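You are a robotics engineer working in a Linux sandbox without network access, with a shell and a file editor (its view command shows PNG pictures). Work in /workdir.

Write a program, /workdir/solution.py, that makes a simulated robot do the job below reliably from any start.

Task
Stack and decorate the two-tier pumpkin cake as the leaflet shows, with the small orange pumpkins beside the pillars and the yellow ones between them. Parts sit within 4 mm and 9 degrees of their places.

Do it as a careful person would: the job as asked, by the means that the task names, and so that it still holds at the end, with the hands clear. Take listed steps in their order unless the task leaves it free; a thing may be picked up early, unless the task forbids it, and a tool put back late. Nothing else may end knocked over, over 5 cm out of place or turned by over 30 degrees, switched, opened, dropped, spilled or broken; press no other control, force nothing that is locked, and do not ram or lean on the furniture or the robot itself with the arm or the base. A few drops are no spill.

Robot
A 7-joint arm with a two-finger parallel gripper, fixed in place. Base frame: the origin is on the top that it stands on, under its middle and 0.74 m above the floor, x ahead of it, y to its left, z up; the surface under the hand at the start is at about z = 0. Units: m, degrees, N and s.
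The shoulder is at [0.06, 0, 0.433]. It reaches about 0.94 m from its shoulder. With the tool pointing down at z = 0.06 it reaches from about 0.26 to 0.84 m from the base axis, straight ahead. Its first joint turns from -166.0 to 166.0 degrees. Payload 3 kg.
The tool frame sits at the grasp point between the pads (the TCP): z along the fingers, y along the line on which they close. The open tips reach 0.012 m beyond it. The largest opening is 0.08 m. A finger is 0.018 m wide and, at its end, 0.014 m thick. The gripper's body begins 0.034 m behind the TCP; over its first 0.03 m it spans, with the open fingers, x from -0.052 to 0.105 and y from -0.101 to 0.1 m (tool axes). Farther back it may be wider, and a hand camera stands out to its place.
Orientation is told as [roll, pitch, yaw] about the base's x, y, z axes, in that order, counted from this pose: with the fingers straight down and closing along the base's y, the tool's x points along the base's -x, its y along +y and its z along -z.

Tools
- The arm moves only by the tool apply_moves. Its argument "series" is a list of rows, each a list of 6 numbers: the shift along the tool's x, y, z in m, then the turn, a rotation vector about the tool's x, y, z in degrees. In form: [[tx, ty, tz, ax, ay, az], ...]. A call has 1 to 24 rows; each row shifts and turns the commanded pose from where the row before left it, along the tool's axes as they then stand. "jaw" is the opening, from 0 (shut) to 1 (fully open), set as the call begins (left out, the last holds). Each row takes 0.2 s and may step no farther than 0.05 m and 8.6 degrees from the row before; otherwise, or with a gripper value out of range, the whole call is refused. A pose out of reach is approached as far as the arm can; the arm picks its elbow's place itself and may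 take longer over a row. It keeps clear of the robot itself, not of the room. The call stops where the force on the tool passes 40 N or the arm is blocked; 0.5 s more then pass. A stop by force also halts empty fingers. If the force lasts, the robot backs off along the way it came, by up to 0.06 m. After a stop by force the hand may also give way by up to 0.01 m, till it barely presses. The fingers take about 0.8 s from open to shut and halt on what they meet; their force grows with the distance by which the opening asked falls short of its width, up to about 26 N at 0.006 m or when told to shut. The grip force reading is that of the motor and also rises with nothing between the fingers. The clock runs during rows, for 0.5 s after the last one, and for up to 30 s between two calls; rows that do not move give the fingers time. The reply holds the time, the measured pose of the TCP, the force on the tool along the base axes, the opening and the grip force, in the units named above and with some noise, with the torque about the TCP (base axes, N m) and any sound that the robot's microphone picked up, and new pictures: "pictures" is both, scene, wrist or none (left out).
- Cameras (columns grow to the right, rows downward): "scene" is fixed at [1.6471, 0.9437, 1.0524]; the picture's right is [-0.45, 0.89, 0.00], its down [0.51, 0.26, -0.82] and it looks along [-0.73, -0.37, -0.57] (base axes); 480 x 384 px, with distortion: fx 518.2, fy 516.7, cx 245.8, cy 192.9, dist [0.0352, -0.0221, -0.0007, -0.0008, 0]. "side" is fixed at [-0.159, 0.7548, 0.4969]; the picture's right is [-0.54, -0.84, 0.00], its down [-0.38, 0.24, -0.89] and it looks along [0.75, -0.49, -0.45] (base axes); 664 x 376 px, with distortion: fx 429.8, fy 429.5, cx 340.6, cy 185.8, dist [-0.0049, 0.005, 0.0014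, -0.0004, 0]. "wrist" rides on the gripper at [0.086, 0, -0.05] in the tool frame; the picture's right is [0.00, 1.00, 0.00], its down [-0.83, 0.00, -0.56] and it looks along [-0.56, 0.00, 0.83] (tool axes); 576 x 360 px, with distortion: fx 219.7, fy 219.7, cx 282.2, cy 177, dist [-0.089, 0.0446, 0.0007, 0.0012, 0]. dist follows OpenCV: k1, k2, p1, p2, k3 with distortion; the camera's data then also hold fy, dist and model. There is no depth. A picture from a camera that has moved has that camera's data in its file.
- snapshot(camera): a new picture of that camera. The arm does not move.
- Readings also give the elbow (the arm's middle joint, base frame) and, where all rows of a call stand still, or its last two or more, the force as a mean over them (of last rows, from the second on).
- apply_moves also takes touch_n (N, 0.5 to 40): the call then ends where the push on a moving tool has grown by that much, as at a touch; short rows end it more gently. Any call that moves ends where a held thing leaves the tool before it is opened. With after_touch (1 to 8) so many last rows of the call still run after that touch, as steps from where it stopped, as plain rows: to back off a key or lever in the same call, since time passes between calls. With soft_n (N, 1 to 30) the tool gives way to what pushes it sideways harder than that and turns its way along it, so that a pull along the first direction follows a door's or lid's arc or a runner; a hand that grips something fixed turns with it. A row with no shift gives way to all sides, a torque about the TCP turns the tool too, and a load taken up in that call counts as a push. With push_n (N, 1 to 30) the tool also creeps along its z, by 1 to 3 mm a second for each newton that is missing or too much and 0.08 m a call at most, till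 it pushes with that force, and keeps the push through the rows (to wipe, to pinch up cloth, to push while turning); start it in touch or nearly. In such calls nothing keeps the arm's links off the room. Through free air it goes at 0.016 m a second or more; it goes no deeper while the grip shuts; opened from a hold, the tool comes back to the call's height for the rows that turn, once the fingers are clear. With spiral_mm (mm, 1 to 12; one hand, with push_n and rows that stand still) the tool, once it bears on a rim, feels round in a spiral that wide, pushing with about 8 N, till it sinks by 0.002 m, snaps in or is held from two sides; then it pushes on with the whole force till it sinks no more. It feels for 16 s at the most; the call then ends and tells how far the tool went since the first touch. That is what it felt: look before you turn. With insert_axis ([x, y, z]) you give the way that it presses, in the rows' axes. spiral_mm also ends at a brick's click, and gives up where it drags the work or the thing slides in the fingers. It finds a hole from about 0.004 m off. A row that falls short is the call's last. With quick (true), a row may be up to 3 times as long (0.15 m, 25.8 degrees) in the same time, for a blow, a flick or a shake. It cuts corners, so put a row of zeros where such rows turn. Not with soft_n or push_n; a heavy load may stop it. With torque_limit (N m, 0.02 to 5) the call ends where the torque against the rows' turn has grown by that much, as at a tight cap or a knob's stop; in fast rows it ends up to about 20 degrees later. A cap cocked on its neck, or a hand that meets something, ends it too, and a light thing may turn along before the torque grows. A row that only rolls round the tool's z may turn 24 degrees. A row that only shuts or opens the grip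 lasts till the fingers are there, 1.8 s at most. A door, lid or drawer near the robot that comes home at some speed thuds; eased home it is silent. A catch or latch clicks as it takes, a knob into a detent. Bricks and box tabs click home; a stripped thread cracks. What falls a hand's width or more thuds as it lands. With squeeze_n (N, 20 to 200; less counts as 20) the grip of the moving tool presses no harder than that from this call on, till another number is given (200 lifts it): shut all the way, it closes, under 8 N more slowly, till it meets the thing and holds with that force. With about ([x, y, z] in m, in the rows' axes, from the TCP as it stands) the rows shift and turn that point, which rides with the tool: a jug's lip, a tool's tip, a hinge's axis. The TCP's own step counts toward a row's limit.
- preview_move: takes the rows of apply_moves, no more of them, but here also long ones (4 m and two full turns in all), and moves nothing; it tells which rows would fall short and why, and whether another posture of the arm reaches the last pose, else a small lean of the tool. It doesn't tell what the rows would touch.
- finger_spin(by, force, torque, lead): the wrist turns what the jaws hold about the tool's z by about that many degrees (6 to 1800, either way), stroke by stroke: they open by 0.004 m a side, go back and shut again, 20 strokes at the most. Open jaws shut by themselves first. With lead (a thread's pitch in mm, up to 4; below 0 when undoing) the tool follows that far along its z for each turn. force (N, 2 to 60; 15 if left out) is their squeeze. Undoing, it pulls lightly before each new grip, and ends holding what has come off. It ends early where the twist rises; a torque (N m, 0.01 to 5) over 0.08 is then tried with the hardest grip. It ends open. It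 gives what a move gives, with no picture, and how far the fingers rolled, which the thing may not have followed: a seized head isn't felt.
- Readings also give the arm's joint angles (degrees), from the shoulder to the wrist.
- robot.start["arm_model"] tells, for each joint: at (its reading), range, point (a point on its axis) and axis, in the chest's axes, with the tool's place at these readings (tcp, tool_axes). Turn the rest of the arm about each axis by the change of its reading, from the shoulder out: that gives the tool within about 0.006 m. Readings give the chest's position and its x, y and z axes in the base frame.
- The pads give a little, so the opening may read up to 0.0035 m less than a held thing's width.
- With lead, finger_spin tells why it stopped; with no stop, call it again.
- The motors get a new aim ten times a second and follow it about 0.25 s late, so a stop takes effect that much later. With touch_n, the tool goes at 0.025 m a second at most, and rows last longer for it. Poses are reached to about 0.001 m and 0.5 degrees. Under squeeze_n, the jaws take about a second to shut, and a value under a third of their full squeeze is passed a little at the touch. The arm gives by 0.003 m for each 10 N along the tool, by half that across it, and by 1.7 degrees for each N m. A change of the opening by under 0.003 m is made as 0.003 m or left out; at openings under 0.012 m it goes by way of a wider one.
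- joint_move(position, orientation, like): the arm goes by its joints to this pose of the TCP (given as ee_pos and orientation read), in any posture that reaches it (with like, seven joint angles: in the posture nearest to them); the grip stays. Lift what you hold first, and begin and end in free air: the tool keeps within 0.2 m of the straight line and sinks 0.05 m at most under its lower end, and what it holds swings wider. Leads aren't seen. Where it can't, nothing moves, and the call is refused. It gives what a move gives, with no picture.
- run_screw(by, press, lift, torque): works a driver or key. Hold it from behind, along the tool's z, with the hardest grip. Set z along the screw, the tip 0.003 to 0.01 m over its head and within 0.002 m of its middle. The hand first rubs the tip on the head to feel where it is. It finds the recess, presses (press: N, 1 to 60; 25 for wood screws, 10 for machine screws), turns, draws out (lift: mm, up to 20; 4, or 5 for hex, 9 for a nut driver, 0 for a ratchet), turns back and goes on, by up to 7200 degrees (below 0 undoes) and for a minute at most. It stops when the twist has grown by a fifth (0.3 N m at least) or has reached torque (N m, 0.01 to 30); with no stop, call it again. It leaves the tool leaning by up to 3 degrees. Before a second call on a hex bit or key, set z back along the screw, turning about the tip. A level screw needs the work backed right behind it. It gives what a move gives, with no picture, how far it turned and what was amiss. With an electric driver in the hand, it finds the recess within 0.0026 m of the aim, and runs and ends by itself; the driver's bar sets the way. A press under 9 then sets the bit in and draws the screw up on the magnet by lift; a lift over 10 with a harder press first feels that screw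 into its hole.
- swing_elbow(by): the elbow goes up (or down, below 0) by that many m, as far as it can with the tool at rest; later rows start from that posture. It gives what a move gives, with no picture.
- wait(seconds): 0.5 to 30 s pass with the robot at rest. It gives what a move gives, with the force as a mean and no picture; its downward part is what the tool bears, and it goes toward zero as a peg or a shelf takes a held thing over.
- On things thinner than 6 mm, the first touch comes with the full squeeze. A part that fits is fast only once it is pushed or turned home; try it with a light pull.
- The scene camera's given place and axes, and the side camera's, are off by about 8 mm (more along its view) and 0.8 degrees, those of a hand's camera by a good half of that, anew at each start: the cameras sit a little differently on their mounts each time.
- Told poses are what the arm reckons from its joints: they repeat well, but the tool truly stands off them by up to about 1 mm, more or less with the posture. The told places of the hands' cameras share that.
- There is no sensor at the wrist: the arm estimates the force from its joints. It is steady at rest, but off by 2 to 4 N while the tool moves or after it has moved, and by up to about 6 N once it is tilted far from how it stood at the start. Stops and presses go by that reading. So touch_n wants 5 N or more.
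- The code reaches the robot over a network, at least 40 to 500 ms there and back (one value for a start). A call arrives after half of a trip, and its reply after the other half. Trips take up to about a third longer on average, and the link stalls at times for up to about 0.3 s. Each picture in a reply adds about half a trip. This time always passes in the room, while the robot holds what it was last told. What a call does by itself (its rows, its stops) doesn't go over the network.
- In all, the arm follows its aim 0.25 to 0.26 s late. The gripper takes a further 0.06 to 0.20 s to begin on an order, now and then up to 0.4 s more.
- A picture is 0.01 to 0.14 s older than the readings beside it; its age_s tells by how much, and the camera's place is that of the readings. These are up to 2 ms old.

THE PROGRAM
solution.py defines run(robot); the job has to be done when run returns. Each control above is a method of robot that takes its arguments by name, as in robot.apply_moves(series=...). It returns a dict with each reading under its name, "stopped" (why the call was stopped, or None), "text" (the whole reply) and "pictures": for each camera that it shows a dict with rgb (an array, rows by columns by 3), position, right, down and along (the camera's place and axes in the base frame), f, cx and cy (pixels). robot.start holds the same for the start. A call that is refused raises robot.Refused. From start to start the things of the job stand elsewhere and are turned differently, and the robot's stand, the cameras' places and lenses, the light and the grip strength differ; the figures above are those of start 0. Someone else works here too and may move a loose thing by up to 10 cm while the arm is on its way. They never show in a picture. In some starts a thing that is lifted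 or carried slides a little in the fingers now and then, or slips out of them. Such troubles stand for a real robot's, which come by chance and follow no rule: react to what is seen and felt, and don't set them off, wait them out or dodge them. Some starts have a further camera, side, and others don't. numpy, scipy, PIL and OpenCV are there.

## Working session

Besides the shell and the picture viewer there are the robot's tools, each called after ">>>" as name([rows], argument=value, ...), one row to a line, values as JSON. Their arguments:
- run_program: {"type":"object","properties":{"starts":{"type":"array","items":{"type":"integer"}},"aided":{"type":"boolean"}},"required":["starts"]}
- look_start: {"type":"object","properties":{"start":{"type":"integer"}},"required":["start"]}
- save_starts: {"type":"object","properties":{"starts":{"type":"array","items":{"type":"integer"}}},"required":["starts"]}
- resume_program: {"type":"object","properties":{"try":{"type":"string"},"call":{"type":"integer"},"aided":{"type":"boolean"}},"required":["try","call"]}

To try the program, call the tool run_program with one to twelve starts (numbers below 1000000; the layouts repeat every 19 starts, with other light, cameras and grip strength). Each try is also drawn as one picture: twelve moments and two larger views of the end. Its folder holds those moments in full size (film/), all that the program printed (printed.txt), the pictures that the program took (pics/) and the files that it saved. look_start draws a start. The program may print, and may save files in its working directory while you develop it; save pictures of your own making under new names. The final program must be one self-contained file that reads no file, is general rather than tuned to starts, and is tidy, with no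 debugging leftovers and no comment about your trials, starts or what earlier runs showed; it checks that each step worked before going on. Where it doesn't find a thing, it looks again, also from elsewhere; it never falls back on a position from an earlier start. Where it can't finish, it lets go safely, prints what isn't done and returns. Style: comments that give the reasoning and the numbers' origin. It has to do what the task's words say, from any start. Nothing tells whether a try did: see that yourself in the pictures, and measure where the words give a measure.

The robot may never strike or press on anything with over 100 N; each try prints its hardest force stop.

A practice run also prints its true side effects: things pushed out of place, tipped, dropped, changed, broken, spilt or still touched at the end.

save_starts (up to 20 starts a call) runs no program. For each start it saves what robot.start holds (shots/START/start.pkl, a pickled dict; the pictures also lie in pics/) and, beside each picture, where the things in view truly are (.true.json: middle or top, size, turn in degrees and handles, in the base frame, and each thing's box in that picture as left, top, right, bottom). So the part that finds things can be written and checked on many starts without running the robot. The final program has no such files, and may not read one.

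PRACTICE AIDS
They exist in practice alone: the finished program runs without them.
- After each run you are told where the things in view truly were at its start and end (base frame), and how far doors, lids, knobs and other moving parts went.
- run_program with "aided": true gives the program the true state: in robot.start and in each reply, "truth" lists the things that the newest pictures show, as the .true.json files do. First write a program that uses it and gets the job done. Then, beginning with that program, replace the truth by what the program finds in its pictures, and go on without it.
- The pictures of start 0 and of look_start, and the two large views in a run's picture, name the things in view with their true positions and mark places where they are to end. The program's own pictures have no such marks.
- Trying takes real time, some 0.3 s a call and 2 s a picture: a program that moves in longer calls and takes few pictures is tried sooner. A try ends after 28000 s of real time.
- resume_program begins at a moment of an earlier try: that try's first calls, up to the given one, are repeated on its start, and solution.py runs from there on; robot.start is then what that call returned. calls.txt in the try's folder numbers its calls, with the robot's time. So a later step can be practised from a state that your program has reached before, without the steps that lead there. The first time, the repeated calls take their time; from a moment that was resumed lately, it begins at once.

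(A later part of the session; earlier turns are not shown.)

```bash
cd /workdir; sh dev/mk.sh; wc -l solution.py src/*.py; cat src/p5_run.py
```

```text
  2300 solution.py
    57 src/p0_kit.py
   214 src/p1_arm.py
   253 src/p2_plan.py
   700 src/p3_see.py
   364 src/p4_job.py
   712 src/p5_run.py
  4600 total


# ----------------------------------------------------------------------------------- the job

class Job:
    ATTEMPTS = 9        # at each step; a pumpkin that falls upended may take five of them

    def __init__(self, robot):
        self.robot, self.arm, self.table = robot, Arm(robot), Table()
        self.planner = Planner(self.arm)
        self.mount, self.calibrated = np.zeros(6), False
        self.held = None        # a Grip or a HeldTier
        self.origin = None      # the Way by which the held thing was taken, up to the last pose passed
        self.lost_at = None     # where a part left the hand or was last seen lying
        self.doubted = []       # where a part seemed to wait, but didn't
        self.sandwich, self.strength = SANDWICH, 26.0       # the full squeeze; the pillars' grips tell it anew

    # ------------------------------------------------------------------------------ moving

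    def load(self):
        if self.held is None:
            return []
        return [part_balls(self.held) if isinstance(self.held, Grip) else tier_balls(self.held)]

    def check_hold(self):
        """A hard part keeps the jaws apart (the pads give by up to 5 mm); the soft tier is checked by sight."""
        grip, width = self.held, self.arm.width
        if not isinstance(grip, Grip) or -0.006 < width - 2 * grip.kind.radius < 0.003:
            return
        if grip.kind not in (ORANGE, YELLOW) or not 0.001 < width < 0.005:
            self.held, self.lost_at = None, self.arm.p
            raise Trouble(f'the {grip.kind.name} is not in the fingers')
        if not grip.by_stem:        # its body has slid past the pads, which takes 2 cm
            self.held = grip._replace(tip=self.origin.note.tip - 0.02 * grip.axis, by_stem=True)
            raise Trouble(f'the {grip.kind.name} hangs by its stem')

    def follow(self, motion):
        """A stop for a lost thing also comes when it has only slid; then the move goes on."""
        for _ in range(3):
            stopped = motion()
            self.check_hold()
            if not stopped:
                return
            if 'left the tool' not in stopped:
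                break
            if isinstance(self.held, HeldTier) and self.sandwich_force() < 0.3 * SANDWICH_FORCE:
                self.held = None
                raise Trouble('the small tier slipped out of the grip')
        raise Trouble(f'the arm was stopped ({stopped})')

    def go(self, p, R, **options):
        self.follow(lambda: self.arm.move(p, R, **options))

    def plan(self, ways, obstacles, what, least=0.001):
        way = self.planner.best(ways, obstacles, least)
        if way is None:
            raise Trouble(f'there is no free way to {what}')
        return way

    def travel(self, way):
        balls = np.vstack([hand_balls(self.arm.width), *self.load()])
        low = isinstance(self.held, Grip) and self.held.kind not in RODS    # a rod may hang lower than is known
        self.follow(lambda: self.planner.travel(way, self.table.obstacles(), balls, bool(self.held), low))

    def back_off(self):
        """Out from between things after a step has failed; a hand that is high up is clear already."""
        arm = self.arm
        if self.table.obstacles().gap(posed(np.vstack([hand_balls(arm.width), *self.load()]), arm.p, arm.R)) < 0.01:
            arm.move(arm.p + 0.04 * (UP if self.held else way_out(arm.R)), arm.R, step=0.005)

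    # ----------------------------------------------------------------------------- looking

    def past_the_hand(self, picture, hidden=()):
        carried = finger_balls(self.arm.width) + self.load()
        return View(picture, self.mount, [posed(balls, self.arm.p, self.arm.R) for balls in carried] + list(hidden))

    def view(self, hidden=()):
        picture = self.arm.picture()
        self.check_hold()
        return self.past_the_hand(picture, hidden)

    def look_at(self, points, distance, slants, earlier=None, toward=None, hidden=()):
        """Goes where the points are in view, but not to an `earlier` place of the camera."""
        earlier = [] if earlier is None else earlier
        balls = np.vstack([hand_balls(self.arm.width), *self.load()])
        ways = view_ways(points, distance, slants, balls, earlier, toward)
        self.travel(self.plan(ways, self.table.obstacles(), 'look from', least=0.012))
        view = self.view(hidden)
        earlier.append(view.origin)
        return view

    def glance(self):
        """A first idea of the cake and the leaflet from the fixed camera, good to about 2 cm."""
        view = View(self.robot.start['pictures']['scene'])
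        for middle, _, _ in search(view, CAKE_PATTERN, grid([0.3, 0], 0.75, 0.02), 0.02, least=0.7):
            self.table.cake, self.table.leaflet = Disc(middle, 0.0), find_leaflet(view, middle, least=0.55)

    def overview(self):
        """From high up: the cake roughly, the leaflet and the two boards; sweeps the table if need be."""
        table, earlier = self.table, []
        sweep = [0.5 * heading(azimuth) for azimuth in (0, 35, -35, 70, -70)]
        middle = table.cake.middle if table.cake else sweep.pop(0)
        for _ in range(9):
            points = circle(0.25, 0.03)
            if table.leaflet:       # the boards lie left and right of the cake, as the leaflet faces it
                points = points * [0.8, 1.5, 1] @ turned('z', table.leaflet.yaw).T
            view = self.look_at(middle + points, 0.46, (5, 15, -10), earlier)
            found = search(view, CAKE_FROM_ABOVE, grid(middle, 0.3, 0.015), 0.015, least=0.6)
            if found:
                middle = found[0][0]
                table.leaflet = (find_leaflet(view, middle, table.leaflet) or find_leaflet(view, middle)
                                 or table.leaflet)
                table.patches = blue_patches(view, middle)
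                if table.leaflet and len(table.patches) == 2:
                    table.cake = Disc(middle, table.cake.yaw if table.cake else 0.0)
                    return view
            elif sweep:
                middle = sweep.pop(0)
        raise Trouble('the cake, the leaflet and the two boards were not all found')

    def calibrate(self):
        """The hand's camera is up to 1 cm off its told place; the cake's holes, seen from four sides, tell how."""
        table, views, cakes = self.table, [], []
        for turn, slant in ((-70, 28), (70, 28), (0, 38), (0, -10), (-35, 10), (35, 10)):
            view = self.look_at(table.cake.middle + circle(0.09, CAKE_TOP), 0.21, (slant,),
                                toward=azimuth_of(table.cake.middle) + turn)
            cake = find_cake(view, table.cake.middle, 0.04, table.filled)
            if cake:
                views, cakes = views + [view], cakes + [cake]
            if len(views) == 4:
                mount, cake, misfit = calibrate(views, cakes, table.filled)
                if misfit < 1.2:
                    self.mount, self.calibrated, table.cake = mount, True, cake
                    return
                break
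        raise Trouble("the cake's holes were not seen in the same places from four sides")

    def locate_cake(self):
        """By its marks; once the small tier covers those, by the topmost hole."""
        table, earlier = self.table, []
        for _ in range(3):
            top = table.stacked[-1][1] if table.stacked else CAKE_TOP
            view = self.look_at(table.cake.middle + circle(0.09, top), 0.23, (5, 18), earlier)
            if table.stacked:
                radius = PICK_HOLE if len(table.stacked) == 1 else STICK_HOLE
                hole = find_hole(view, at_height(table.cake.middle, top), radius, 0.025)
                cake = None if hole is None else table.cake._replace(middle=at_height(hole, 0))
            else:
                cake = find_cake(view, table.cake.middle, 0.12, table.filled)
            if cake:
                table.cake = cake
                return
        raise Trouble('the cake is not where it was')

    def missing(self):
        """The kinds of which fewer are known than the cake still needs."""
        needed = [place.kind for place in PLACES + TOPPINGS if place not in self.table.filled]
        known = [kind for kind, _ in self.table.waiting] + ([self.held.kind] if isinstance(self.held, Grip) else [])
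        return [kind for kind in set(needed) if known.count(kind) < needed.count(kind)]

    def look_at_boards(self):
        """Finds the parts and the small tier; looks from other sides while something is missing."""
        table, earlier = self.table, []
        table.waiting, table.tier = [], None
        # What stands on the cake must not be taken for a part on a board behind it.
        cake = [np.c_[np.vstack([circle(r, z) for z in (0, top)]) + [x, y, 0], np.zeros(24)]
                for x, y, r, _, top in table.drums()]
        for patch in table.patches * 4:
            points = np.vstack([patch[::3], patch[::7] + 0.09 * UP])
            view = self.look_at(points, 0.3, (15, 5, -15, 28), earlier, hidden=cake)
            poses = on_blue(view, grid(patch.mean(axis=0), 0.2, 0.003))
            for shape, count in ((PILLAR, 3), (LARGE, 1), (ORANGE, 6), (STICK, 1)):
                for kind, spot in find_parts(view, shape, poses, count):
                    if all(apart(spot, other) > 0.03 for _, other in table.waiting):
                        table.waiting.append((kind, spot))
            if table.tier is None and not table.stacked:
                table.tier = find_tier(view, patch.mean(axis=0), 0.15)
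                if table.tier is not None:
                    table.board = find_board(view, table.tier) or table.board
            if not self.missing() and (table.stacked or table.tier is not None and table.board):
                return

    def survey(self):
        view = self.overview()
        if self.calibrated:
            self.locate_cake()
        else:
            self.calibrate()
            view.remount(self.mount)
            self.table.leaflet = find_leaflet(view, self.table.cake.middle, self.table.leaflet) or self.table.leaflet
        self.look_at_boards()

    # ------------------------------------------------------------------- the upright parts

    def pick(self, kind):
        table, arm = self.table, self.arm
        least = -0.002 if kind is STICK else 0.001      # under the robot's plate a finger may have to brush it
        options = [(self.planner.best(pick_ways(kind, spot), table.obstacles(skip=spot), least), spot)
                   for other, spot in table.waiting if other is kind]
        way, spot = min(options, key=lambda option: option[0].cost if option[0] else np.inf)
        if way is None:
            self.doubt(spot, f'there is no free way to the {kind.name}')
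        arm.jaws(kind.opening)
        self.travel(way)
        # Measured again from the very posture that takes it, so that the arm's own errors cancel.
        view, holders = self.view(), [spot] + [p for _, p in table.holders if apart(p, spot) < 0.03]
        found = next(filter(None, (find_in_holder(view, kind, holder) for holder in holders)), None)
        if found is None:
            self.doubt(spot, f'the {kind.name} is not where it was')
        place, axis = found
        table.waiting = [entry for entry in table.waiting if entry[1] is not spot]
        table.holders.append((kind, place))
        if axis is UP:
            way = way._replace(poses=[(p + place - spot, R) for p, R in way.poses])
        else:
            way = self.plan(pick_ways(kind, place, axis), table.obstacles(skip=place), f'the leaning {kind.name}')
            self.travel(way)
        self.take(way)

    def doubt(self, spot, why):
        """What is taken for a waiting part a second time, and again isn't one, may be a fallen one."""
        self.table.waiting = [entry for entry in self.table.waiting if entry[1] is not spot]
        if any(apart(spot, other) < 0.02 for other in self.doubted):
            self.lost_at = spot
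        self.doubted.append(spot)
        raise Trouble(why)

    def take(self, way, fallen=False):
        """Beside a fallen part the fingers feel their way, and may meet the ground a little early."""
        arm, kind, (grasp, R) = self.arm, way.note.kind, way.poses[2]
        self.go(*way.poses[1])
        if fallen:
            arm.move(grasp, R, step=0.003, touch_n=10)
            if np.linalg.norm(grasp - arm.p) > 0.005:
                raise Trouble(f'the fingers did not get down beside the {kind.name}')
            way = way._replace(note=way.note._replace(tip=way.note.tip + R.T @ (grasp - arm.p)))
            for opening in np.linspace(way.note.opening, 2 * kind.radius + 0.003, 3)[1:]:
                arm.jaws(opening)       # a finger that arrives at full speed flings it away
        else:
            self.go(grasp, R, step=0.008)
        # The full squeeze cracks cinnamon, and would shoot a slipping pumpkin out like a pip.
        arm.jaws(0.0, squeeze_n=200 if kind is PILLAR else 20)
        self.held, self.origin = way.note, way
        self.check_hold()
        if kind is PILLAR:
            self.strength = arm.squeeze
        self.go(*way.poses[3], step=0.006)
        self.go(*way.poses[4])

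    def fallen_candidates(self, kind, spots):
        """What looks like that part and is not a known thing: (middle, yaw, the height that it lies on).

        The gold card's shaded rim looks just like the stick, so that is left out too.
        """
        table, earlier = self.table, []
        for spot in spots:
            try:
                view = self.look_at(at_height(spot, 0) + circle(0.18, 0), 0.36, (5, 15, 28), earlier)
            except Trouble:
                continue
            grounds = [(spot, 0.22, BOARD_TOP / 2), (table.cake.middle, CAKE_RADIUS, CAKE_TOP)]
            rim = (*table.cake.middle[:2], GOLD_RADIUS + 0.01, 0, 0.02)
            things = table.obstacles(floor=0.0, more=[rim] * (kind is STICK))
            for middle, reach, ground in grounds + [(table.cake.middle, TIER_RADIUS, TIER_TOP)] * bool(table.stacked):
                found = find_lying(view, kind, middle, reach, ground)
                for p, yaw in sorted(found, key=lambda pose: apart(pose[0], spot)):
                    if apart(p, middle) < reach and things.gap(sight_balls(p, view.origin, 0.0)) > -0.002:
                        yield p, yaw, ground

    def inspect(self, kind, middle, yaw, ground):
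        """A candidate from three sides; returns its pose, or None if it isn't that part, and the views."""
        earlier, sides = [], (yaw if kind in RODS else azimuth_of(middle)) + np.array([-90, 90, 0])
        views = [self.look_at(middle + circle(0.06, 0), 0.19, (32, 22, 12), earlier, side) for side in sides]
        sightings = [(view, *found) for view in views for found in find_lying(view, kind, middle, 0.02, ground)[:1]]
< truncated lines 284-425 >
        aim = hole - R @ self.held.tip
        self.go(aim + 0.02 * UP, R, step=0.01)
        self.follow(lambda: arm.align(aim + 0.008 * UP, R, self.held.tip))
        tries = aim + NEAR_MISSES @ turned('z', azimuth_of(np.cross(R[:, 1], UP))).T
        over = next((p for p in [aim, *tries] if self.enters(p, R)), None)      # twice at the aim: a reading may stray
        if over is None:
            raise Trouble(f'the {kind.name} did not go into its hole')
        depth = sinking(self.held, over, R, table.top(table.hole(place)))
        arm.move(over - depth * UP, R, step=0.0012, touch_n=6)
        self.check_hold()
        # From 2 cm deep on it is guided, and slips on when let go; a slide in the grip makes the depth less sure.
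        if over[2] - arm.p[2] < min(depth / 2, 0.02 + self.slide()):
            self.go(over + 0.008 * UP, R, step=0.005)
            raise Trouble(f'the {kind.name} stuck in its hole')

    def set_in(self, place):
        """Returns whether the part is then seen in its place."""
        table, arm, kind = self.table, self.arm, place.kind
        hole, R = self.come_over(place)
        try:
            self.lower_in(place, hole, R)
        except Trouble:
            if self.held and not self.held.by_stem:     # else it slipped right over its hole, and may have gone in
                raise
        self.held = self.lost_at = None
        arm.jaws(kind.opening - 0.004 * (kind is not STICK))
        table.filled.add(place)
        if not place.ring:
            table.stacked.append((kind.radius, seated_top(kind, hole[2])))
        self.go(arm.aim[0] - 0.03 * R[:, 2], R, step=0.01)
        self.go(arm.aim[0] + 0.03 * UP, R)
        return stands_in(self.view(), kind, hole)

    def confirm(self, place):
        """Looks from elsewhere. A hole counts as taken, and is kept clear of, till it is seen empty."""
        table, kind, earlier = self.table, place.kind, []
        hole = table.hole(place)
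        for _ in range(3):
            view = self.look_at(hole + circle(0.04, 0.02), 0.2, (30, 40), earlier)
            if stands_in(view, kind, hole):
                return
            if find_hole(view, hole, HOLES[kind], 0.002) is not None:
                table.filled.remove(place)
                del table.stacked[len(table.stacked) - (not place.ring):]
                self.lost_at = hole
                break
        raise Trouble(f'the {kind.name} does not stand in its hole')

    def add_part(self, place):
        if place in self.table.filled:
            return self.confirm(place)
        if self.held is None and place.kind in self.missing():
            self.check_holders(place.kind)
        if self.held is None and self.lost_at is None and any(kind is place.kind for kind, _ in self.table.waiting):
            self.pick(place.kind)
        elif self.held is None:
            self.pick_up(place)
        if not self.set_in(place):
            self.confirm(place)

    # ---------------------------------------------------------------------- the small tier

    def measure_tier(self):
        """The tier and its board in one picture, so that the one is known well against the other."""
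        table, earlier = self.table, []
        for _ in range(3):
            points = table.board.middle + board_edges(0.01, 3)[0] @ turned('z', table.board.yaw).T
            view = self.look_at(points, 0.3, (10, 0, 25), earlier)
            tier, board = find_tier(view, table.board.middle, 0.03), find_board(view, table.board.middle)
            if tier is not None and board:
                table.tier, table.board = tier, board
                return
        raise Trouble('the small tier is not on its pedestal')

    def overhang_tier(self, azimuth):
        table, short = self.table, 0.0
        for pushes in range(5):
            goal = table.board.middle + OVERHANG * heading(azimuth)
            if apart(table.tier, goal) < 0.002:
                return
            # Leaning fingers meet the rounded edge late; a second push makes up for what the first fell short by.
            ahead = unit(at_height(goal - table.tier, 0))
            way = self.plan(push_ways(table.tier, goal + short * ahead), table.obstacles(), 'the small tier')
            self.arm.jaws(PUSH_OPENING)
            self.travel(way)
            self.follow(lambda: self.arm.align(*way.poses[1]))
            self.go(*way.poses[2], step=0.002)
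            for pose in way.poses[3:]:
                self.go(*pose)
            self.arm.jaws(FULL_OPENING)
            self.measure_tier()
            short = 0.0 if pushes % 2 else np.clip((goal - table.tier) @ ahead, 0, 0.004)
        raise Trouble('the small tier did not slide to the edge of its pedestal')

    def sight_held_tier(self):
        """Measures the tier in the grip; returns a view of what lies beyond it."""
        arm, picture = self.arm, self.arm.picture()
        view = View(picture, self.mount, [posed(balls, arm.p, arm.R) for balls in finger_balls(arm.width)])
        for droop, out in ((0, 0), (8, 0.002), (0, 0.008), (14, 0.006)):     # it turns about the lower pad's tip
            turn, pivot = turned('x', droop), np.array([0, self.held.middle[1], 0.012])
            middle = pivot + turn @ (self.held.middle + [0, 0, out] - pivot)
            fit = fit_tier(view, arm.p + arm.R @ middle, arm.R @ turn @ self.held.axis, squashed=0.13)
            if fit:
                self.held = self.held._replace(middle=arm.R.T @ (fit[0] - arm.p), axis=arm.R.T @ fit[1])
                return self.past_the_hand(picture)
        raise Trouble('the small tier is not seen in the grip')

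    def scoop_tier(self):
        """Brings the lower finger under the plate; returns the journey, its first poses and the jaws' order."""
        table, arm = self.table, self.arm
        arm.jaws(FULL_OPENING, squeeze_n=200)
        self.measure_tier()
        # The hand's model is generous at its lower end, which has to come within a hair of the table.
        obstacles = table.obstacles(skip=table.board.middle, floor=-0.01)
        way = self.plan(tier_ways(table.board, table.cake), obstacles, 'the small tier', least=0.0005)
        azimuth = way.note.azimuth
        self.overhang_tier(azimuth)
        # The jaws jerk on by several mm if something soft leaves them short of their order.
        order = arm.order_rounded_down(self.sandwich - JAW_GIVE * SANDWICH_FORCE / self.strength)
        self.travel(way)
        self.follow(lambda: arm.align(*scoop_poses(table.board.middle, azimuth)[1]))
        fit = fit_tier(self.view(), at_height(table.tier, PEDESTAL_TOP), UP, (SANDWICH - self.sandwich) / TIER_HEIGHT)
        if fit is None:
            raise Trouble('the small tier is not where it was')
        # Sideways the hand lines up with the tier; ahead it is the pedestal that limits it.
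        overhang = (table.tier - table.board.middle) @ heading(azimuth)
        poses = scoop_poses(fit[0] - overhang * heading(azimuth), azimuth)
        for pose in poses[2:5]:
            self.go(*pose, step=0.004)
        for pose in poses[5:len(SCOOP) + 1]:
            self.go(*pose, step=0.002, turn=1.0)
        return way.note, poses, order

    def sandwich_force(self):
        """A single reading is off by up to 0.7 N."""
        self.arm.wait(1.5)
        forces = []
        for _ in range(6):
            self.arm.stay()
            forces.append(self.arm.squeeze)
        return np.mean(forces)

    def take_tier(self):
        """The grip is tried in small lifts, while the tier's far edge would still come down on the pedestal."""
        journey, poses, order = self.scoop_tier()
        self.arm.jaws(order)
        self.held, self.origin = WELL_HELD._replace(offset=journey.offset), Way(0.0, poses[:len(SCOOP) + 1], None)
        self.table.tier = None
        force = self.sandwich_force()
        firm = force > 0.7 * SANDWICH_FORCE
        for pose in poses[len(SCOOP) + 1:]:
            if not firm:
                self.sandwich -= max(0.001, round((SANDWICH_FORCE - force) / SPONGE_STIFFNESS, 3))
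                raise Trouble('the small tier sits loosely in the grip')
            self.origin.poses.append(pose)
            self.go(*pose, step=0.003 if pose is not poses[-1] else 0.01, turn=1.5)
            self.sight_held_tier()
            # Farther out than 45 mm the pad is on the cake's rounded edge, and it works its way out.
            firm = self.held.middle[2] < 0.045 and self.held.axis[1] > np.cos(np.radians(4.5))
        return journey

    def return_tier(self):
        """Back onto the pedestal, and out the way that the hand came."""
        arm, poses = self.arm, self.origin.poses
        if apart(arm.p, poses[-1][0]) > 0.02:
            self.carry_tier(poses[-1], max(arm.p[2], poses[-1][0][2]))
        for pose in poses[:len(SCOOP) - 1:-1]:
            arm.move(*pose, step=0.004, turn=1.5)
        self.held = None
        arm.jaws(TIER_HEIGHT + 0.001)
        back = 0.0035 * unit(at_height(-arm.R[:, 2], 0))    # else the opening finger may land on the pedestal's rim
        self.go(arm.aim[0] + back, arm.aim[1])
        arm.jaws(FULL_OPENING)
        for p, R in poses[len(SCOOP) - 1::-1]:
            self.go(p + back, R, step=0.005, turn=1.5)

    def carry_tier(self, pose, height):
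        """In slow rows: a joint move jolts enough to work it loose."""
        for p, R in carry_poses((self.arm.p, self.arm.R), pose, height) + [pose]:
            if self.planner.posture(p, R, self.arm.q) is None:
                raise Trouble('there is no free way for the small tier')
            self.go(p, R, step=0.005, turn=1.7)

    def seat_tier(self, journey):
        """Returns whether the tier is then seen in its place."""
        table, arm = self.table, self.arm
        self.carry_tier(stack_poses(self.held, table.cake, journey.pillar)[0], journey.height)
        # The tier and the pillars' mouths in one picture: the camera's errors are the same for both.
        mouths = sight_marks(self.sight_held_tier(), table.cake, table.filled)
        if len(mouths) < 2:
            raise Trouble('the pillars are not where they were')
        shift = at_height(np.mean([p - table.hole(place) for place, p in mouths.items()], axis=0), 0)
        cake = table.cake._replace(middle=table.cake.middle + shift)
        poses = stack_poses(self.held, cake, journey.pillar)
        self.follow(lambda: arm.align(*poses[1]))
        for pose in poses[2:len(LOWER)]:
            self.go(*pose, step=0.002)
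        self.held = None
        arm.jaws(FULL_OPENING)
        table.stacked.append((TIER_RADIUS, TIER_TOP))
        for pose in poses[len(LOWER):-2]:
            self.go(*pose, step=0.003, turn=1.5)
        self.go(*poses[-2], step=0.01)
        view = self.view()
        self.go(*poses[-1])
        return sits_on_pillars(view, cake)

    def stack_tier(self):
        table, earlier = self.table, []
        if not table.stacked:
            self.locate_cake()
            if self.seat_tier(self.take_tier()):
                return
        points = table.cake.middle + circle(TIER_RADIUS, PILLAR_TOP + TIER_HEIGHT / 2)
        if not any(sits_on_pillars(self.look_at(points, 0.2, (55, 45), earlier), table.cake) for _ in range(3)):
            raise Trouble('the small tier does not sit on its pillars')

    # ---------------------------------------------------------------------------- the whole

    def return_poses(self):
        """The poses by which the held part was taken, for its tip as it now sits in the grip."""
        return [(p - R @ (self.held.tip - self.origin.note.tip), R) for p, R in self.origin.poses]

    def lower_back(self):
        """Feels for the held part's holder, or for the board; returns the shift at which it got down, or None."""
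        above = Way(0.0, self.return_poses()[-1:], self.origin.balls[-1:])
        self.travel(self.plan([above], self.table.obstacles(), 'put it down', least=-0.01))
        if self.held.kind in RODS:      # its tip shows better against the board than against the icing
            self.sight_held_part()
        (grasp, R), (lifted, _) = self.return_poses()[2:4]
        for shift in NEAR_MISSES:
            self.go(lifted + shift, R, step=0.006)
            self.arm.move(grasp + shift, R, step=0.002, touch_n=10)
            if self.arm.p[2] < grasp[2] + 0.006:
                return shift
        return None

    def put_back(self):
        """Takes the held part back to its holder; one that had fallen is laid down so that it can be taken better."""
        arm, shift = self.arm, NEAR_MISSES[0]
        if np.linalg.norm(arm.p - self.return_poses()[2][0]) > 0.008:       # else it has hardly left its place
            shift = self.lower_back()
        if shift is None:       # let go on its holder's rim, it would topple off the table
            self.go(*self.return_poses()[-1])
            self.origin = self.laying_way() or self.origin
            shift = self.lower_back()
        poses, planned = self.return_poses(), self.origin.note
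        self.held, self.lost_at = None, None if (arm.R @ planned.axis)[2] > 0.97 else arm.p
        arm.jaws(planned.opening)
        for p, R in poses[1::-1]:
            self.go(p + (0 if shift is None else shift), R, step=0.005)

    def get_clear(self, empty_handed):
        if isinstance(self.held, HeldTier):
            self.return_tier()
        if self.held and self.held.by_stem:
            self.put_back()
        self.back_off()
        if self.held and empty_handed:
            self.put_back()

    def attempt(self, step, *arguments):
        """After a trouble everything is looked at anew, as things may have been moved; a lost part is sought first."""
        for failures in range(self.ATTEMPTS):
            try:
                if failures:
                    self.get_clear(empty_handed=failures % 2 == 0)
                if (failures or not self.table.patches) and self.lost_at is None:
                    self.survey()
                return step(*arguments)
            except Exception as trouble:    # also a refused call, or a picture that upsets a fit
                last = trouble
        raise Trouble(last)

    def give_up(self, trouble):
        try:
            self.get_clear(empty_handed=True)
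        except Exception as further:
            print(f'Could not put the held thing back: {further}.')
        left = [place.kind.name for place in PLACES + TOPPINGS if place not in self.table.filled]
        print(f'Stopped: {trouble}. Not done:', ', '.join(left + ['small tier'] * (not self.table.stacked)))

    def run(self):
        self.glance()
        try:
            for place in PLACES:
                self.attempt(self.add_part, place)
            self.attempt(self.stack_tier)
            for place in TOPPINGS:
                self.attempt(self.add_part, place)
        except Trouble as trouble:
            self.give_up(trouble)


def run(robot):
    Job(robot).run()
```

```bash
cd /workdir; sed -n 280,428p src/p5_run.py
```

```text
        spots, self.lost_at, tried = [self.lost_at] * (self.lost_at is not None) + 2 * spots, None, []
        for middle, yaw, ground in self.fallen_candidates(kind, spots):
            if sum(apart(middle, other) < 0.02 for other in tried) < 2:
                tried.append(middle)
                with contextlib.suppress(Trouble):      # a candidate out of reach is no reason to stop looking
                    fit, views = self.inspect(kind, middle, yaw, ground)
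                    if fit and self.table.has_room(kind, fit.tip + (kind.grip - kind.foot) * fit.axis):
                        return fit, views
        raise Trouble(f'no {kind.name} was found')

    def pick_up(self, place):
        """Takes a part that has fallen. If it can't be set in as it is then held, it is laid down for a better grip."""
        table, kind = self.table, place.kind
        (tip, axis, _), views = self.find_fallen(kind)
        if tilt_of(axis) < 25:
            raise Trouble(f'the {kind.name} stands in a holder')
        # The fingers may have to go down to the table, so the boards count, and nearby their very edges.
        self.lost_at = middle = at_height(tip + (kind.grip - kind.foot) * axis, 0)
        near = grid(middle, 0.06, 0.006) + BOARD_TOP * UP
        blue = sum(view.read('blue', view.pixels(near)) > 0.5 for view in views) > 1    # one view also shows its side
        flat = [table.card()] + [(*p[:2], 0.0045, 0, BOARD_TOP) for p in near[blue]]
        flat += [(*p[:2], 0.02, 0, BOARD_TOP) for p in np.vstack(table.patches) if 0.07 < apart(p, middle) < 0.14]
        things = table.obstacles(floor=0.0, more=flat)
        ways = list(fallen_ways(kind, tip, axis))       # at need the margin in the hand's model is used up
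        way = self.planner.best(ways, things, 0.0) or self.plan(ways, things, f'the fallen {kind.name}', least=-0.003)
        self.arm.jaws(way.note.opening)
        self.travel(way)
        self.take(way, fallen=True)
        self.lost_at, self.origin = None, self.laying_way() or self.origin
        if self.setting_way(place) is None:
            self.put_back()
            raise Trouble(f'the {kind.name} could not be taken the right way round')

    def laying_way(self):
        """To the roomiest spot from which the held part can be taken well, else to any."""
        things = self.table.obstacles(floor=0.0)
        pairs = sorted(laying_ways(self.held, self.table.patches, self.arm.p),
                       key=lambda pair: -min(map(things.gap_along, pair)))
        for ways in pairs + [pair[:1] for pair in pairs]:
            if all(self.planner.best([way], things) for way in ways[::-1]):
                return ways[0]
        return None

    def check_holders(self, kind):
        """A part that slips on the way up may drop straight back into its holder."""
        table = self.table
        for spot in [p for other, p in table.holders[::-1] if other is kind]:
            if self.lost_at is not None and apart(self.lost_at, spot) > 0.03:
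                continue
            way = self.planner.best(pick_ways(kind, spot), table.obstacles(skip=spot), -0.002)
            if way and all(apart(spot, other) > 0.02 for _, other in table.waiting):
                self.arm.jaws(kind.opening)
                self.travel(way)
                if find_in_holder(self.view(), kind, spot):
                    table.waiting.append((kind, spot))
                    self.lost_at = None
                    return

    def sight_held_part(self):
        """Measures the part in the grip, where it may have slid or turned; returns a view of what lies beyond it."""
        arm, picture = self.arm, self.arm.picture()
        self.check_hold()
        view, (kind, tip, axis, *_) = View(picture, self.mount), self.origin.note
        if kind in RODS and abs(axis @ unit(CAMERA)) > 0.8:     # seen end on, it shows neither a slide nor a turn
            return self.past_the_hand(picture)
        fit = fit_held(view, kind, arm.p, arm.R, tip, axis)
        if fit:
            # The lean is measured to 2.5 degrees only, and a pillar that is set by that much binds in its hole.
            seen = arm.R.T @ fit.axis
            known = max(self.held.axis, axis, key=seen.dot)
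            axis = known if known @ seen > np.cos(np.radians(4)) else seen
            self.held = self.held._replace(tip=arm.R.T @ (fit.tip - arm.p), axis=axis)
        return self.past_the_hand(picture)

    def sight_hole(self, view, place):
        """The hole as this picture has it; one that doesn't show is inferred from the nearest marks."""
        table = self.table
        hole = table.hole(place)
        if unit(view.origin - hole)[2] < 0.5:       # at so flat a look, a mm of height counts as two ahead
            return None
        if not place.ring:
            return find_hole(view, hole, HOLES[place.kind], 0.005)
        marks = sight_marks(view, table.cake, table.filled)
        if place in marks or not marks:
            return marks.get(place)
        return hole + np.average([at_height(p - table.hole(other), 0) for other, p in marks.items()], axis=0,
                                 weights=[(apart(p, hole) + 0.02) ** -2 for p in marks.values()])

    def setting_way(self, place):
        table, hole = self.table, self.table.hole(place)
        return self.planner.best(set_ways(self.held, hole, table.top(hole)), table.obstacles(sink=hole[2]))

    def come_over(self, place):
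        """Brings the held part to its hole; returns the hole and the tool's axes.

        Part and hole are measured in one picture, so that the camera's errors are the same for both.
        """
        table, confirmed = self.table, False
        for _ in range(4):
            expected, planned, way = table.hole(place), self.held, self.setting_way(place)
            if way is None:
                raise Trouble('there is no free way to the hole')
            self.travel(way)
            hole = self.sight_hole(self.sight_held_part(), place)
            if self.held.axis is not planned.axis:
                continue        # the hand has to lean otherwise, and needs room for that
            if hole is not None or confirmed:
                return expected if hole is None else hole, upright(self.held, way.note)
            self.locate_cake()
            confirmed = apart(table.hole(place), expected) < 0.003
        raise Trouble('the hole was not found')

    def slide(self):
        return np.linalg.norm(self.held.tip - self.origin.note.tip)

    def enters(self, over, R):
        """Sinks the tip 8 mm, feeling at rest after each step, as the force is unsteady on the move.

        A tip beside the hole meets up to 4 N for each mm, which shows within three steps and before
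        the 7 N that dent; the reading's drift and the friction in the hole build up more slowly.
        After a slide the tip's height is off by up to a fifth of it, so the steps begin that much higher.
        """
        arm, start = self.arm, 0.002 + min(0.005, self.slide() / 5)
        self.go(over + start * UP, R, step=0.004, rest=2)
        forces, sag = [arm.force[2]], arm.p[2] - over[2] - start
        for depth in (*np.arange(0.0009 - start, 0.0035, 0.0009), 0.0045, 0.006, 0.008):
            self.go(over - depth * UP, R, rest=2)
            forces.append(arm.force[2])
            pressing = forces[-1] - forces[-4:][0] > 3.2 or forces[-1] - forces[0] > 4
            if pressing or arm.p[2] - (over[2] - depth) - sag > 0.0015:
                self.go(over + (start + 0.003) * UP, R)
                return False
        return True

    def lower_in(self, place, hole, R):
        """A touch stops the arm 0.25 s late, so the rows are short: a part that binds would dent the cake."""
        table, arm, kind = self.table, self.arm, place.kind
        aim = hole - R @ self.held.tip
        self.go(aim + 0.02 * UP, R, step=0.01)
        self.follow(lambda: arm.align(aim + 0.008 * UP, R, self.held.tip))
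        tries = aim + NEAR_MISSES @ turned('z', azimuth_of(np.cross(R[:, 1], UP))).T
        over = next((p for p in [aim, *tries] if self.enters(p, R)), None)      # twice at the aim: a reading may stray
        if over is None:
            raise Trouble(f'the {kind.name} did not go into its hole')
        depth = sinking(self.held, over, R, table.top(table.hole(place)))
        arm.move(over - depth * UP, R, step=0.0012, touch_n=6)
        self.check_hold()
        # From 2 cm deep on it is guided, and slips on when let go; a slide in the grip makes the depth less sure.
        if over[2] - arm.p[2] < min(depth / 2, 0.02 + self.slide()):
```

```bash
cd /workdir; cat src/p4_job.py | sed -n 1,250p
```

```text
# ------------------------------------------------------------------- ways of doing each thing

CAMERA = np.array([0.087, 0.0, -0.05])                                      # in the tool's axes
CAMERA_AXES = np.array([[0, 1, 0], [-0.83, 0, -0.56], [-0.56, 0, 0.83]]).T  # right, down, along
GAZE = 23       # from the fingers to the middle of the picture's part above them

# A held part's lower end and its axis, in the tool's axes, and the opening that it was taken with.
Grip = namedtuple('Grip', 'kind tip axis opening by_stem', defaults=(False,))


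def part_balls(grip):
    kind = grip.kind
    if kind in RODS:
        stations = [(h, kind.radius) for h in np.linspace(kind.radius, kind.top - kind.foot - kind.radius, 12)]
    else:
        stations = [(0.002, 0.002), (0.01, 0.002), ((kind.holder + kind.top) / 2 - kind.foot, kind.radius)]
    return np.array([[*(grip.tip + h * grip.axis), r] for h, r in stations])


def finger_balls(opening):
    """Each finger with its mount, a little enlarged: what has to be left out of a picture."""
    finger = np.vstack([FINGER, [[x, y, -0.046, 0.003] for x in (-0.009, 0.009) for y in (0.014, 0.03)]])
    finger = finger + [0, opening / 2, 0, 0.0015]
    return [finger, finger * [1, -1, 1, 1]]


def sight_balls(target, camera=CAMERA, first=0.02):
    """Points on the line from `target` to the camera, which must not be hidden."""
    way = camera - target
    lengths = np.arange(first, np.linalg.norm(way), 0.01)
    return np.c_[target + lengths[:, None] * unit(way), np.zeros(len(lengths))]


def way_out(R):
    """Straight up; backward along the fingers where they lie nearly level under something."""
    return UP if R[2, 2] < -0.8 else -R[:, 2]


class Table:
    """Where the things are, as last seen."""

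    def __init__(self):
        self.cake = self.leaflet = None
        self.board = None       # the tier board: its pedestal, and the azimuth of the pillars' end
        self.tier = None        # the small tier's middle while it stands on the pedestal
        self.patches = []       # the two blue boards, as points
        self.waiting = []       # (kind, place) of the parts in their holders
        self.holders = []       # (kind, place) of the emptied holders
        self.filled = set()     # the PLACES that are done
        self.stacked = []       # (radius, top) of the small tier and of what stands on it

    def hole(self, place):
        if place.ring:
            return self.cake.hole(place)
        return at_height(self.cake.middle, self.stacked[(LARGE, STICK).index(place.kind)][1])

    def drums(self):
        """The cake so far."""
        drums = [(*self.cake.middle[:2], CAKE_RADIUS, 0, CAKE_TOP)]
        drums += [(*self.hole(p)[:2], p.kind.radius, 0, seated_top(p.kind, CAKE_TOP)) for p in self.filled if p.ring]
        if self.stacked:
            drums.append((*self.cake.middle[:2], PLATE_RADIUS, 0, PILLAR_TOP + PLATE_THICKNESS))
        return drums + [(*self.cake.middle[:2], radius, 0, top) for radius, top in self.stacked]

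    def card(self):
        return (*self.cake.middle[:2], GOLD_RADIUS, 0, GOLD_TOP)

    def top(self, hole):
        """What that hole is in."""
        return Obstacles([drum for drum in self.drums() if drum[4] == hole[2]])

    def has_room(self, kind, middle):
        """Whether such a part can lie there, and not half in the table, the gold card or a known thing."""
        return self.obstacles(floor=0.0, more=[self.card()]).gap(np.array([[*middle, kind.radius / 2]])) > 0

    def obstacles(self, skip=None, sink=None, floor=BOARD_TOP, more=()):
        """`skip`: a spot whose things are left out. `sink`: the height of a top that a part goes into."""
        drums = [*more] + [(*p[:2], kind.radius, 0, kind.top) for kind, p in self.waiting]
        drums += [(*p[:2], 0.012 if kind is PILLAR else 0.009, 0, kind.holder) for kind, p in self.holders]
        if self.board:
            drums.append((*self.board.middle[:2], PEDESTAL_RADIUS, 0, PEDESTAL_TOP))
        if self.tier is not None:
            drums += [(*self.tier[:2], PLATE_RADIUS, 0, PEDESTAL_TOP + PLATE_THICKNESS),
                      (*self.tier[:2], TIER_RADIUS, 0, PEDESTAL_TOP + TIER_HEIGHT)]
        drums = [d for d in drums if skip is None or apart(d, skip) > 0.02]
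        if self.cake:
            drums += [(*d[:4], d[4] - 0.03 * (d[4] == sink)) for d in self.drums()]
        if not self.leaflet:
            return Obstacles(drums, floor=LEAFLET_TOP)
        foot, level = self.leaflet.middle, turned('z', self.leaflet.yaw)
        axes, half = level @ turned('y', LEAFLET_LEAN), np.array([0.03, *LEAFLET_SIZE / 2])
        room = [(foot + level @ [behind + 1, 0, z + 1], level, np.ones(3)) for behind, z in (SHELF, WALL)]
        return Obstacles(drums, [(foot + axes @ (half * [1, 0, 1]), axes, half)], floor, room)


def view_ways(points, distance, slants, balls, earlier=(), toward=None):
    """Poses that show the points above the fingers, looking at one of the `slants` from straight down.

    Those from nearer or farther away are for where the hand has no room.
    """
    for (rank, slant), yaw, farther in itertools.product(enumerate(slants), range(0, 360, 15), (0, 0.3, -0.3, 0.6)):
        R = leaning(yaw, slant - GAZE)
        camera = points.mean(axis=0) - distance * (1 + farther) * leaning(yaw, slant)[:, 2]
        right, down, ahead = ((points - camera) @ R @ CAMERA_AXES).T
        outside = (np.abs(right) > 1.15 * ahead) | (down < -0.75 * ahead) | (down > 0.27 * ahead)
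        again = sum(np.linalg.norm(camera - c) < 0.3 * distance for c in earlier)
        astray = 0.0 if toward is None else abs(wrap(yaw - toward)) / 60
        cost = 3 * outside.mean() + 0.1 * rank + again + astray + 12 * abs(farther)
        yield Way(cost, [(camera - R @ CAMERA, R)], [balls])


def taking(grip, grasp, R, rise, cost, sight=(), leave=0.05):
    """Look from 6 cm back, slide in along the fingers, lift by `rise`, and go on by `leave`."""
    spread, holding = hand_balls(grip.opening), np.vstack([hand_balls(2 * grip.kind.radius), part_balls(grip)])
    lifted = grasp + rise * UP
    poses = [grasp - 0.06 * R[:, 2], grasp - 0.025 * R[:, 2], grasp, lifted, lifted + leave * way_out(R)]
    arriving = np.vstack([spread, spread - [0, 0, 0.012, 0]])       # else a holder fits between two poses
    return Way(cost, [(p, R) for p in poses], [np.vstack([spread, *sight]), spread, arriving, holding, holding], grip)


def pick_ways(kind, spot, axis=UP):
    """Out of its holder, in which it stands along `axis`."""
    foot, tilt = at_height(spot, kind.foot), Rotation.align_vectors([axis], [UP])[0].as_matrix()
    for (rank, lean), yaw in itertools.product(enumerate(kind.leans), range(0, 360, 15 if kind is not STICK else 6)):
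        R = tilt @ leaning(yaw, lean)
        grasp = foot + (kind.grip - kind.foot) * axis - kind.short * R[:, 2]
        grip = Grip(kind, R.T @ (foot - grasp), R.T @ axis, kind.opening)
        sight = sight_balls(R.T @ (foot + (kind.top - kind.foot) * axis - grasp) + [0, 0, 0.06])
        leave = 0.05 if kind in RODS else 0.016     # a pumpkin is kept low, in case it slips
        yield taking(grip, grasp, R, kind.holder - kind.foot + 0.002, 0.1 * rank, sight, leave)


def lean_of(axis):
    """The hand's lean at which a part with that axis (tool axes) stands upright."""
    return np.degrees(np.arctan2(-axis[0], -axis[2]))


LAYING_LEANS = (-45, 25)    # beyond these the camera, or the box opposite it, meets the ground before the fingers


def awkwardness(grip):
    """The cost of holding a fallen part that way.

    At the cake the hand can lean by 60 degrees and list by 10. Held otherwise, a pumpkin has to be
    laid down again: best on its pick, from where it can be taken well, else as nearly so as it goes.
    """
    lean = lean_of(grip.axis)
    if grip.kind in RODS or abs(lean) < 61 and abs(grip.axis[1]) < 0.18:
        return abs(lean + 15) / 30 + 4 * (abs(lean) > 85)        # a level hand seldom finds room at the cake
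    tilt = tilt_of(leaning(0, np.clip(lean, *LAYING_LEANS)) @ grip.axis)
    return 5 + np.interp(tilt, (ON_PICK, ON_FLANK, 180), (0, 3, 9)) + 3 * grip.axis[1] ** 2


def fallen_holds(kind, tip, axis):
    """(point to take it at, its tip and axis once it is held, the hand's azimuth, the width to span, cost).

    At best the jaws close across its axis. Where there is no room for that, a pumpkin is taken
    askew, and a rod nearer to its middle, where the closing pads (18 mm wide) also turn it into line.
    """
    length, reach = kind.top - kind.foot, kind.grip - kind.foot
    if kind not in RODS:
        for skew in range(-80, 81, 10):
            yield tip + reach * axis, tip, axis, azimuth_of(axis) + skew, 2 * kind.radius, abs(skew) / 40
        return
    for (tip, axis), lower, skew in itertools.product(
            [(tip, axis), (tip + length * axis, -axis)], length * np.array([0, 0.18, 0.36]), range(-45, 46, 15)):
        point, aligned = tip + (reach - lower) * axis, turned('z', skew) @ axis
        width = 2 * kind.radius / np.cos(np.radians(skew)) + 0.018 * np.tan(np.radians(abs(skew)))
        cost = lower / 0.01 + abs(skew) / 5
        yield point, point - (reach - lower) * aligned, aligned, azimuth_of(aligned), width, cost


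def fallen_ways(kind, tip, axis):
    """The tips pass its middle by 2 mm at least. In line with a rod, the lower corners of leaning tips will do."""
    for (point, held_tip, held_axis, yaw, width, cost), turn, lean, spare in itertools.product(
            fallen_holds(kind, tip, axis), (0, 180), range(-42, 43, 6), (0.016, 0.01, 0.006)):
        R, in_line = leaning(yaw + turn, lean), kind in RODS and abs(held_axis @ axis) > 0.99
        shortest = 0.01 + 0.009 * abs(np.tan(np.radians(lean))) * in_line
        for short in [*np.arange(0, shortest - 0.0005, 0.003), shortest]:
            grasp = point - short * R[:, 2]
            grip = Grip(kind, R.T @ (held_tip - grasp), R.T @ held_axis, width + spare)
            if (part_balls(grip) @ [0, 0, 1, -1]).min() > -0.033:       # clear of the gripper's body
                yield taking(grip, grasp, R, 0.02, cost + awkwardness(grip) + short / 0.004 - spare / 0.006)


def laying_ways(grip, patches, found_at):
    """Pairs of ways: to lay the held part elsewhere on a board, and to take it from its top end again."""
    kind, spots = grip.kind, np.vstack(patches)
    inside = [p for p in spots if (np.linalg.norm(spots - p, axis=1) < 0.05).sum() > 14 and apart(p, found_at) > 0.04]
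    part, hand = part_balls(grip), hand_balls(grip.opening)

    def depth(balls, lean):
        return (balls[:, 3] - balls[:, :3] @ leaning(0, lean)[2]).max()

    def upset(lean, resting):
        """Degrees off a resting tilt, and mm that it drops as the hand meets the board first."""
        drop = max(0.0, depth(hand, lean) - depth(part, lean))
        off = abs(tilt_of(leaning(0, lean) @ grip.axis) - resting)
        return max(off, 3 * off - 30) + 2000 * drop + abs(lean) / 5 + resting      # the more upright, the better

    choices = itertools.product(range(*LAYING_LEANS), (ON_FLANK,) if kind in RODS else (ON_PICK, ON_FLANK, ON_STEM))
    lean, resting = min(choices, key=lambda choice: upset(*choice))
    for spot, yaw in itertools.product(inside, range(0, 360, 20)):
        R = leaning(yaw, lean)
        grasp = at_height(spot, BOARD_TOP + 0.002 + max(depth(part, lean), depth(hand, lean)))
        lying = at_height(grasp + R @ (grip.tip + (kind.grip - kind.foot) * grip.axis), BOARD_TOP + kind.radius + 0.006)
        again = leaning(azimuth_of(R @ grip.axis), -18 if kind in RODS or resting == ON_PICK else -36)
        yield (taking(grip, grasp, R, 0.01, 0.0),
               Way(0.0, [(lying - back * again[:, 2], again) for back in (0.06, 0)], [hand] * 2))


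def upright(grip, yaw):
    """The tool's axes with which the held part stands upright."""
    R = leaning(yaw, lean_of(grip.axis))
    return Rotation.align_vectors([UP], [R @ grip.axis])[0].as_matrix() @ R


# A hole catches a tip from 2 mm off; a ring of tries that far apart covers 4 mm.
NEAR_MISSES = np.array([np.zeros(3)] + [0.0025 * heading(angle) for angle in (0, 180, 60, 240, 120, 300)])


def sinking(grip, over, R, top):
    """How deep the part is pushed in from the pose `over`. The fit is loose, so it settles the rest by itself.

    The hand stays 2.5 mm off the drum `top`, and the part 3.5 mm off the bottom of its hole.
    """
    return min(grip.kind.sunk - 0.0035, top.gap(posed(hand_balls(grip.kind.opening), over, R)) - 0.0025)


def set_ways(grip, hole, top):
    """Look from a little way out, come over the hole, sink the part by half at least, open."""
    kind = grip.kind
    holding, spread = np.vstack([hand_balls(2 * kind.radius), part_balls(grip)]), hand_balls(kind.opening - 0.004)
    for yaw in range(0, 360, 10):
        R = upright(grip, yaw)
        over = hole - R @ grip.tip
        depth = sinking(grip, over, R, top)
        look = over + 0.008 * UP + (0.03 * UP if kind is PILLAR else -0.05 * R[:, 2])   # the part mustn't hide the hole
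        poses = [look, over + 0.008 * UP, over - depth * UP]
        balls = [np.vstack([holding, sight_balls(R.T @ (hole - look))]), holding, spread]
        if depth > kind.sunk / 2:
            yield Way(1 - depth / kind.sunk, [(p, R) for p in poses], balls, yaw)


# The small tier is wider than the jaws open and its plate is too thin to carry it in a pinch, so it
# is taken as a sandwich: one finger under the plate, the other on the icing. The hand is 0.2 m tall
# this way round and can only get under the plate pitched by 29 degrees; the lower finger then tips
# the tier on its pedestal. Each stage is (distance of the lower pad's heel from the pedestal's axis,
```

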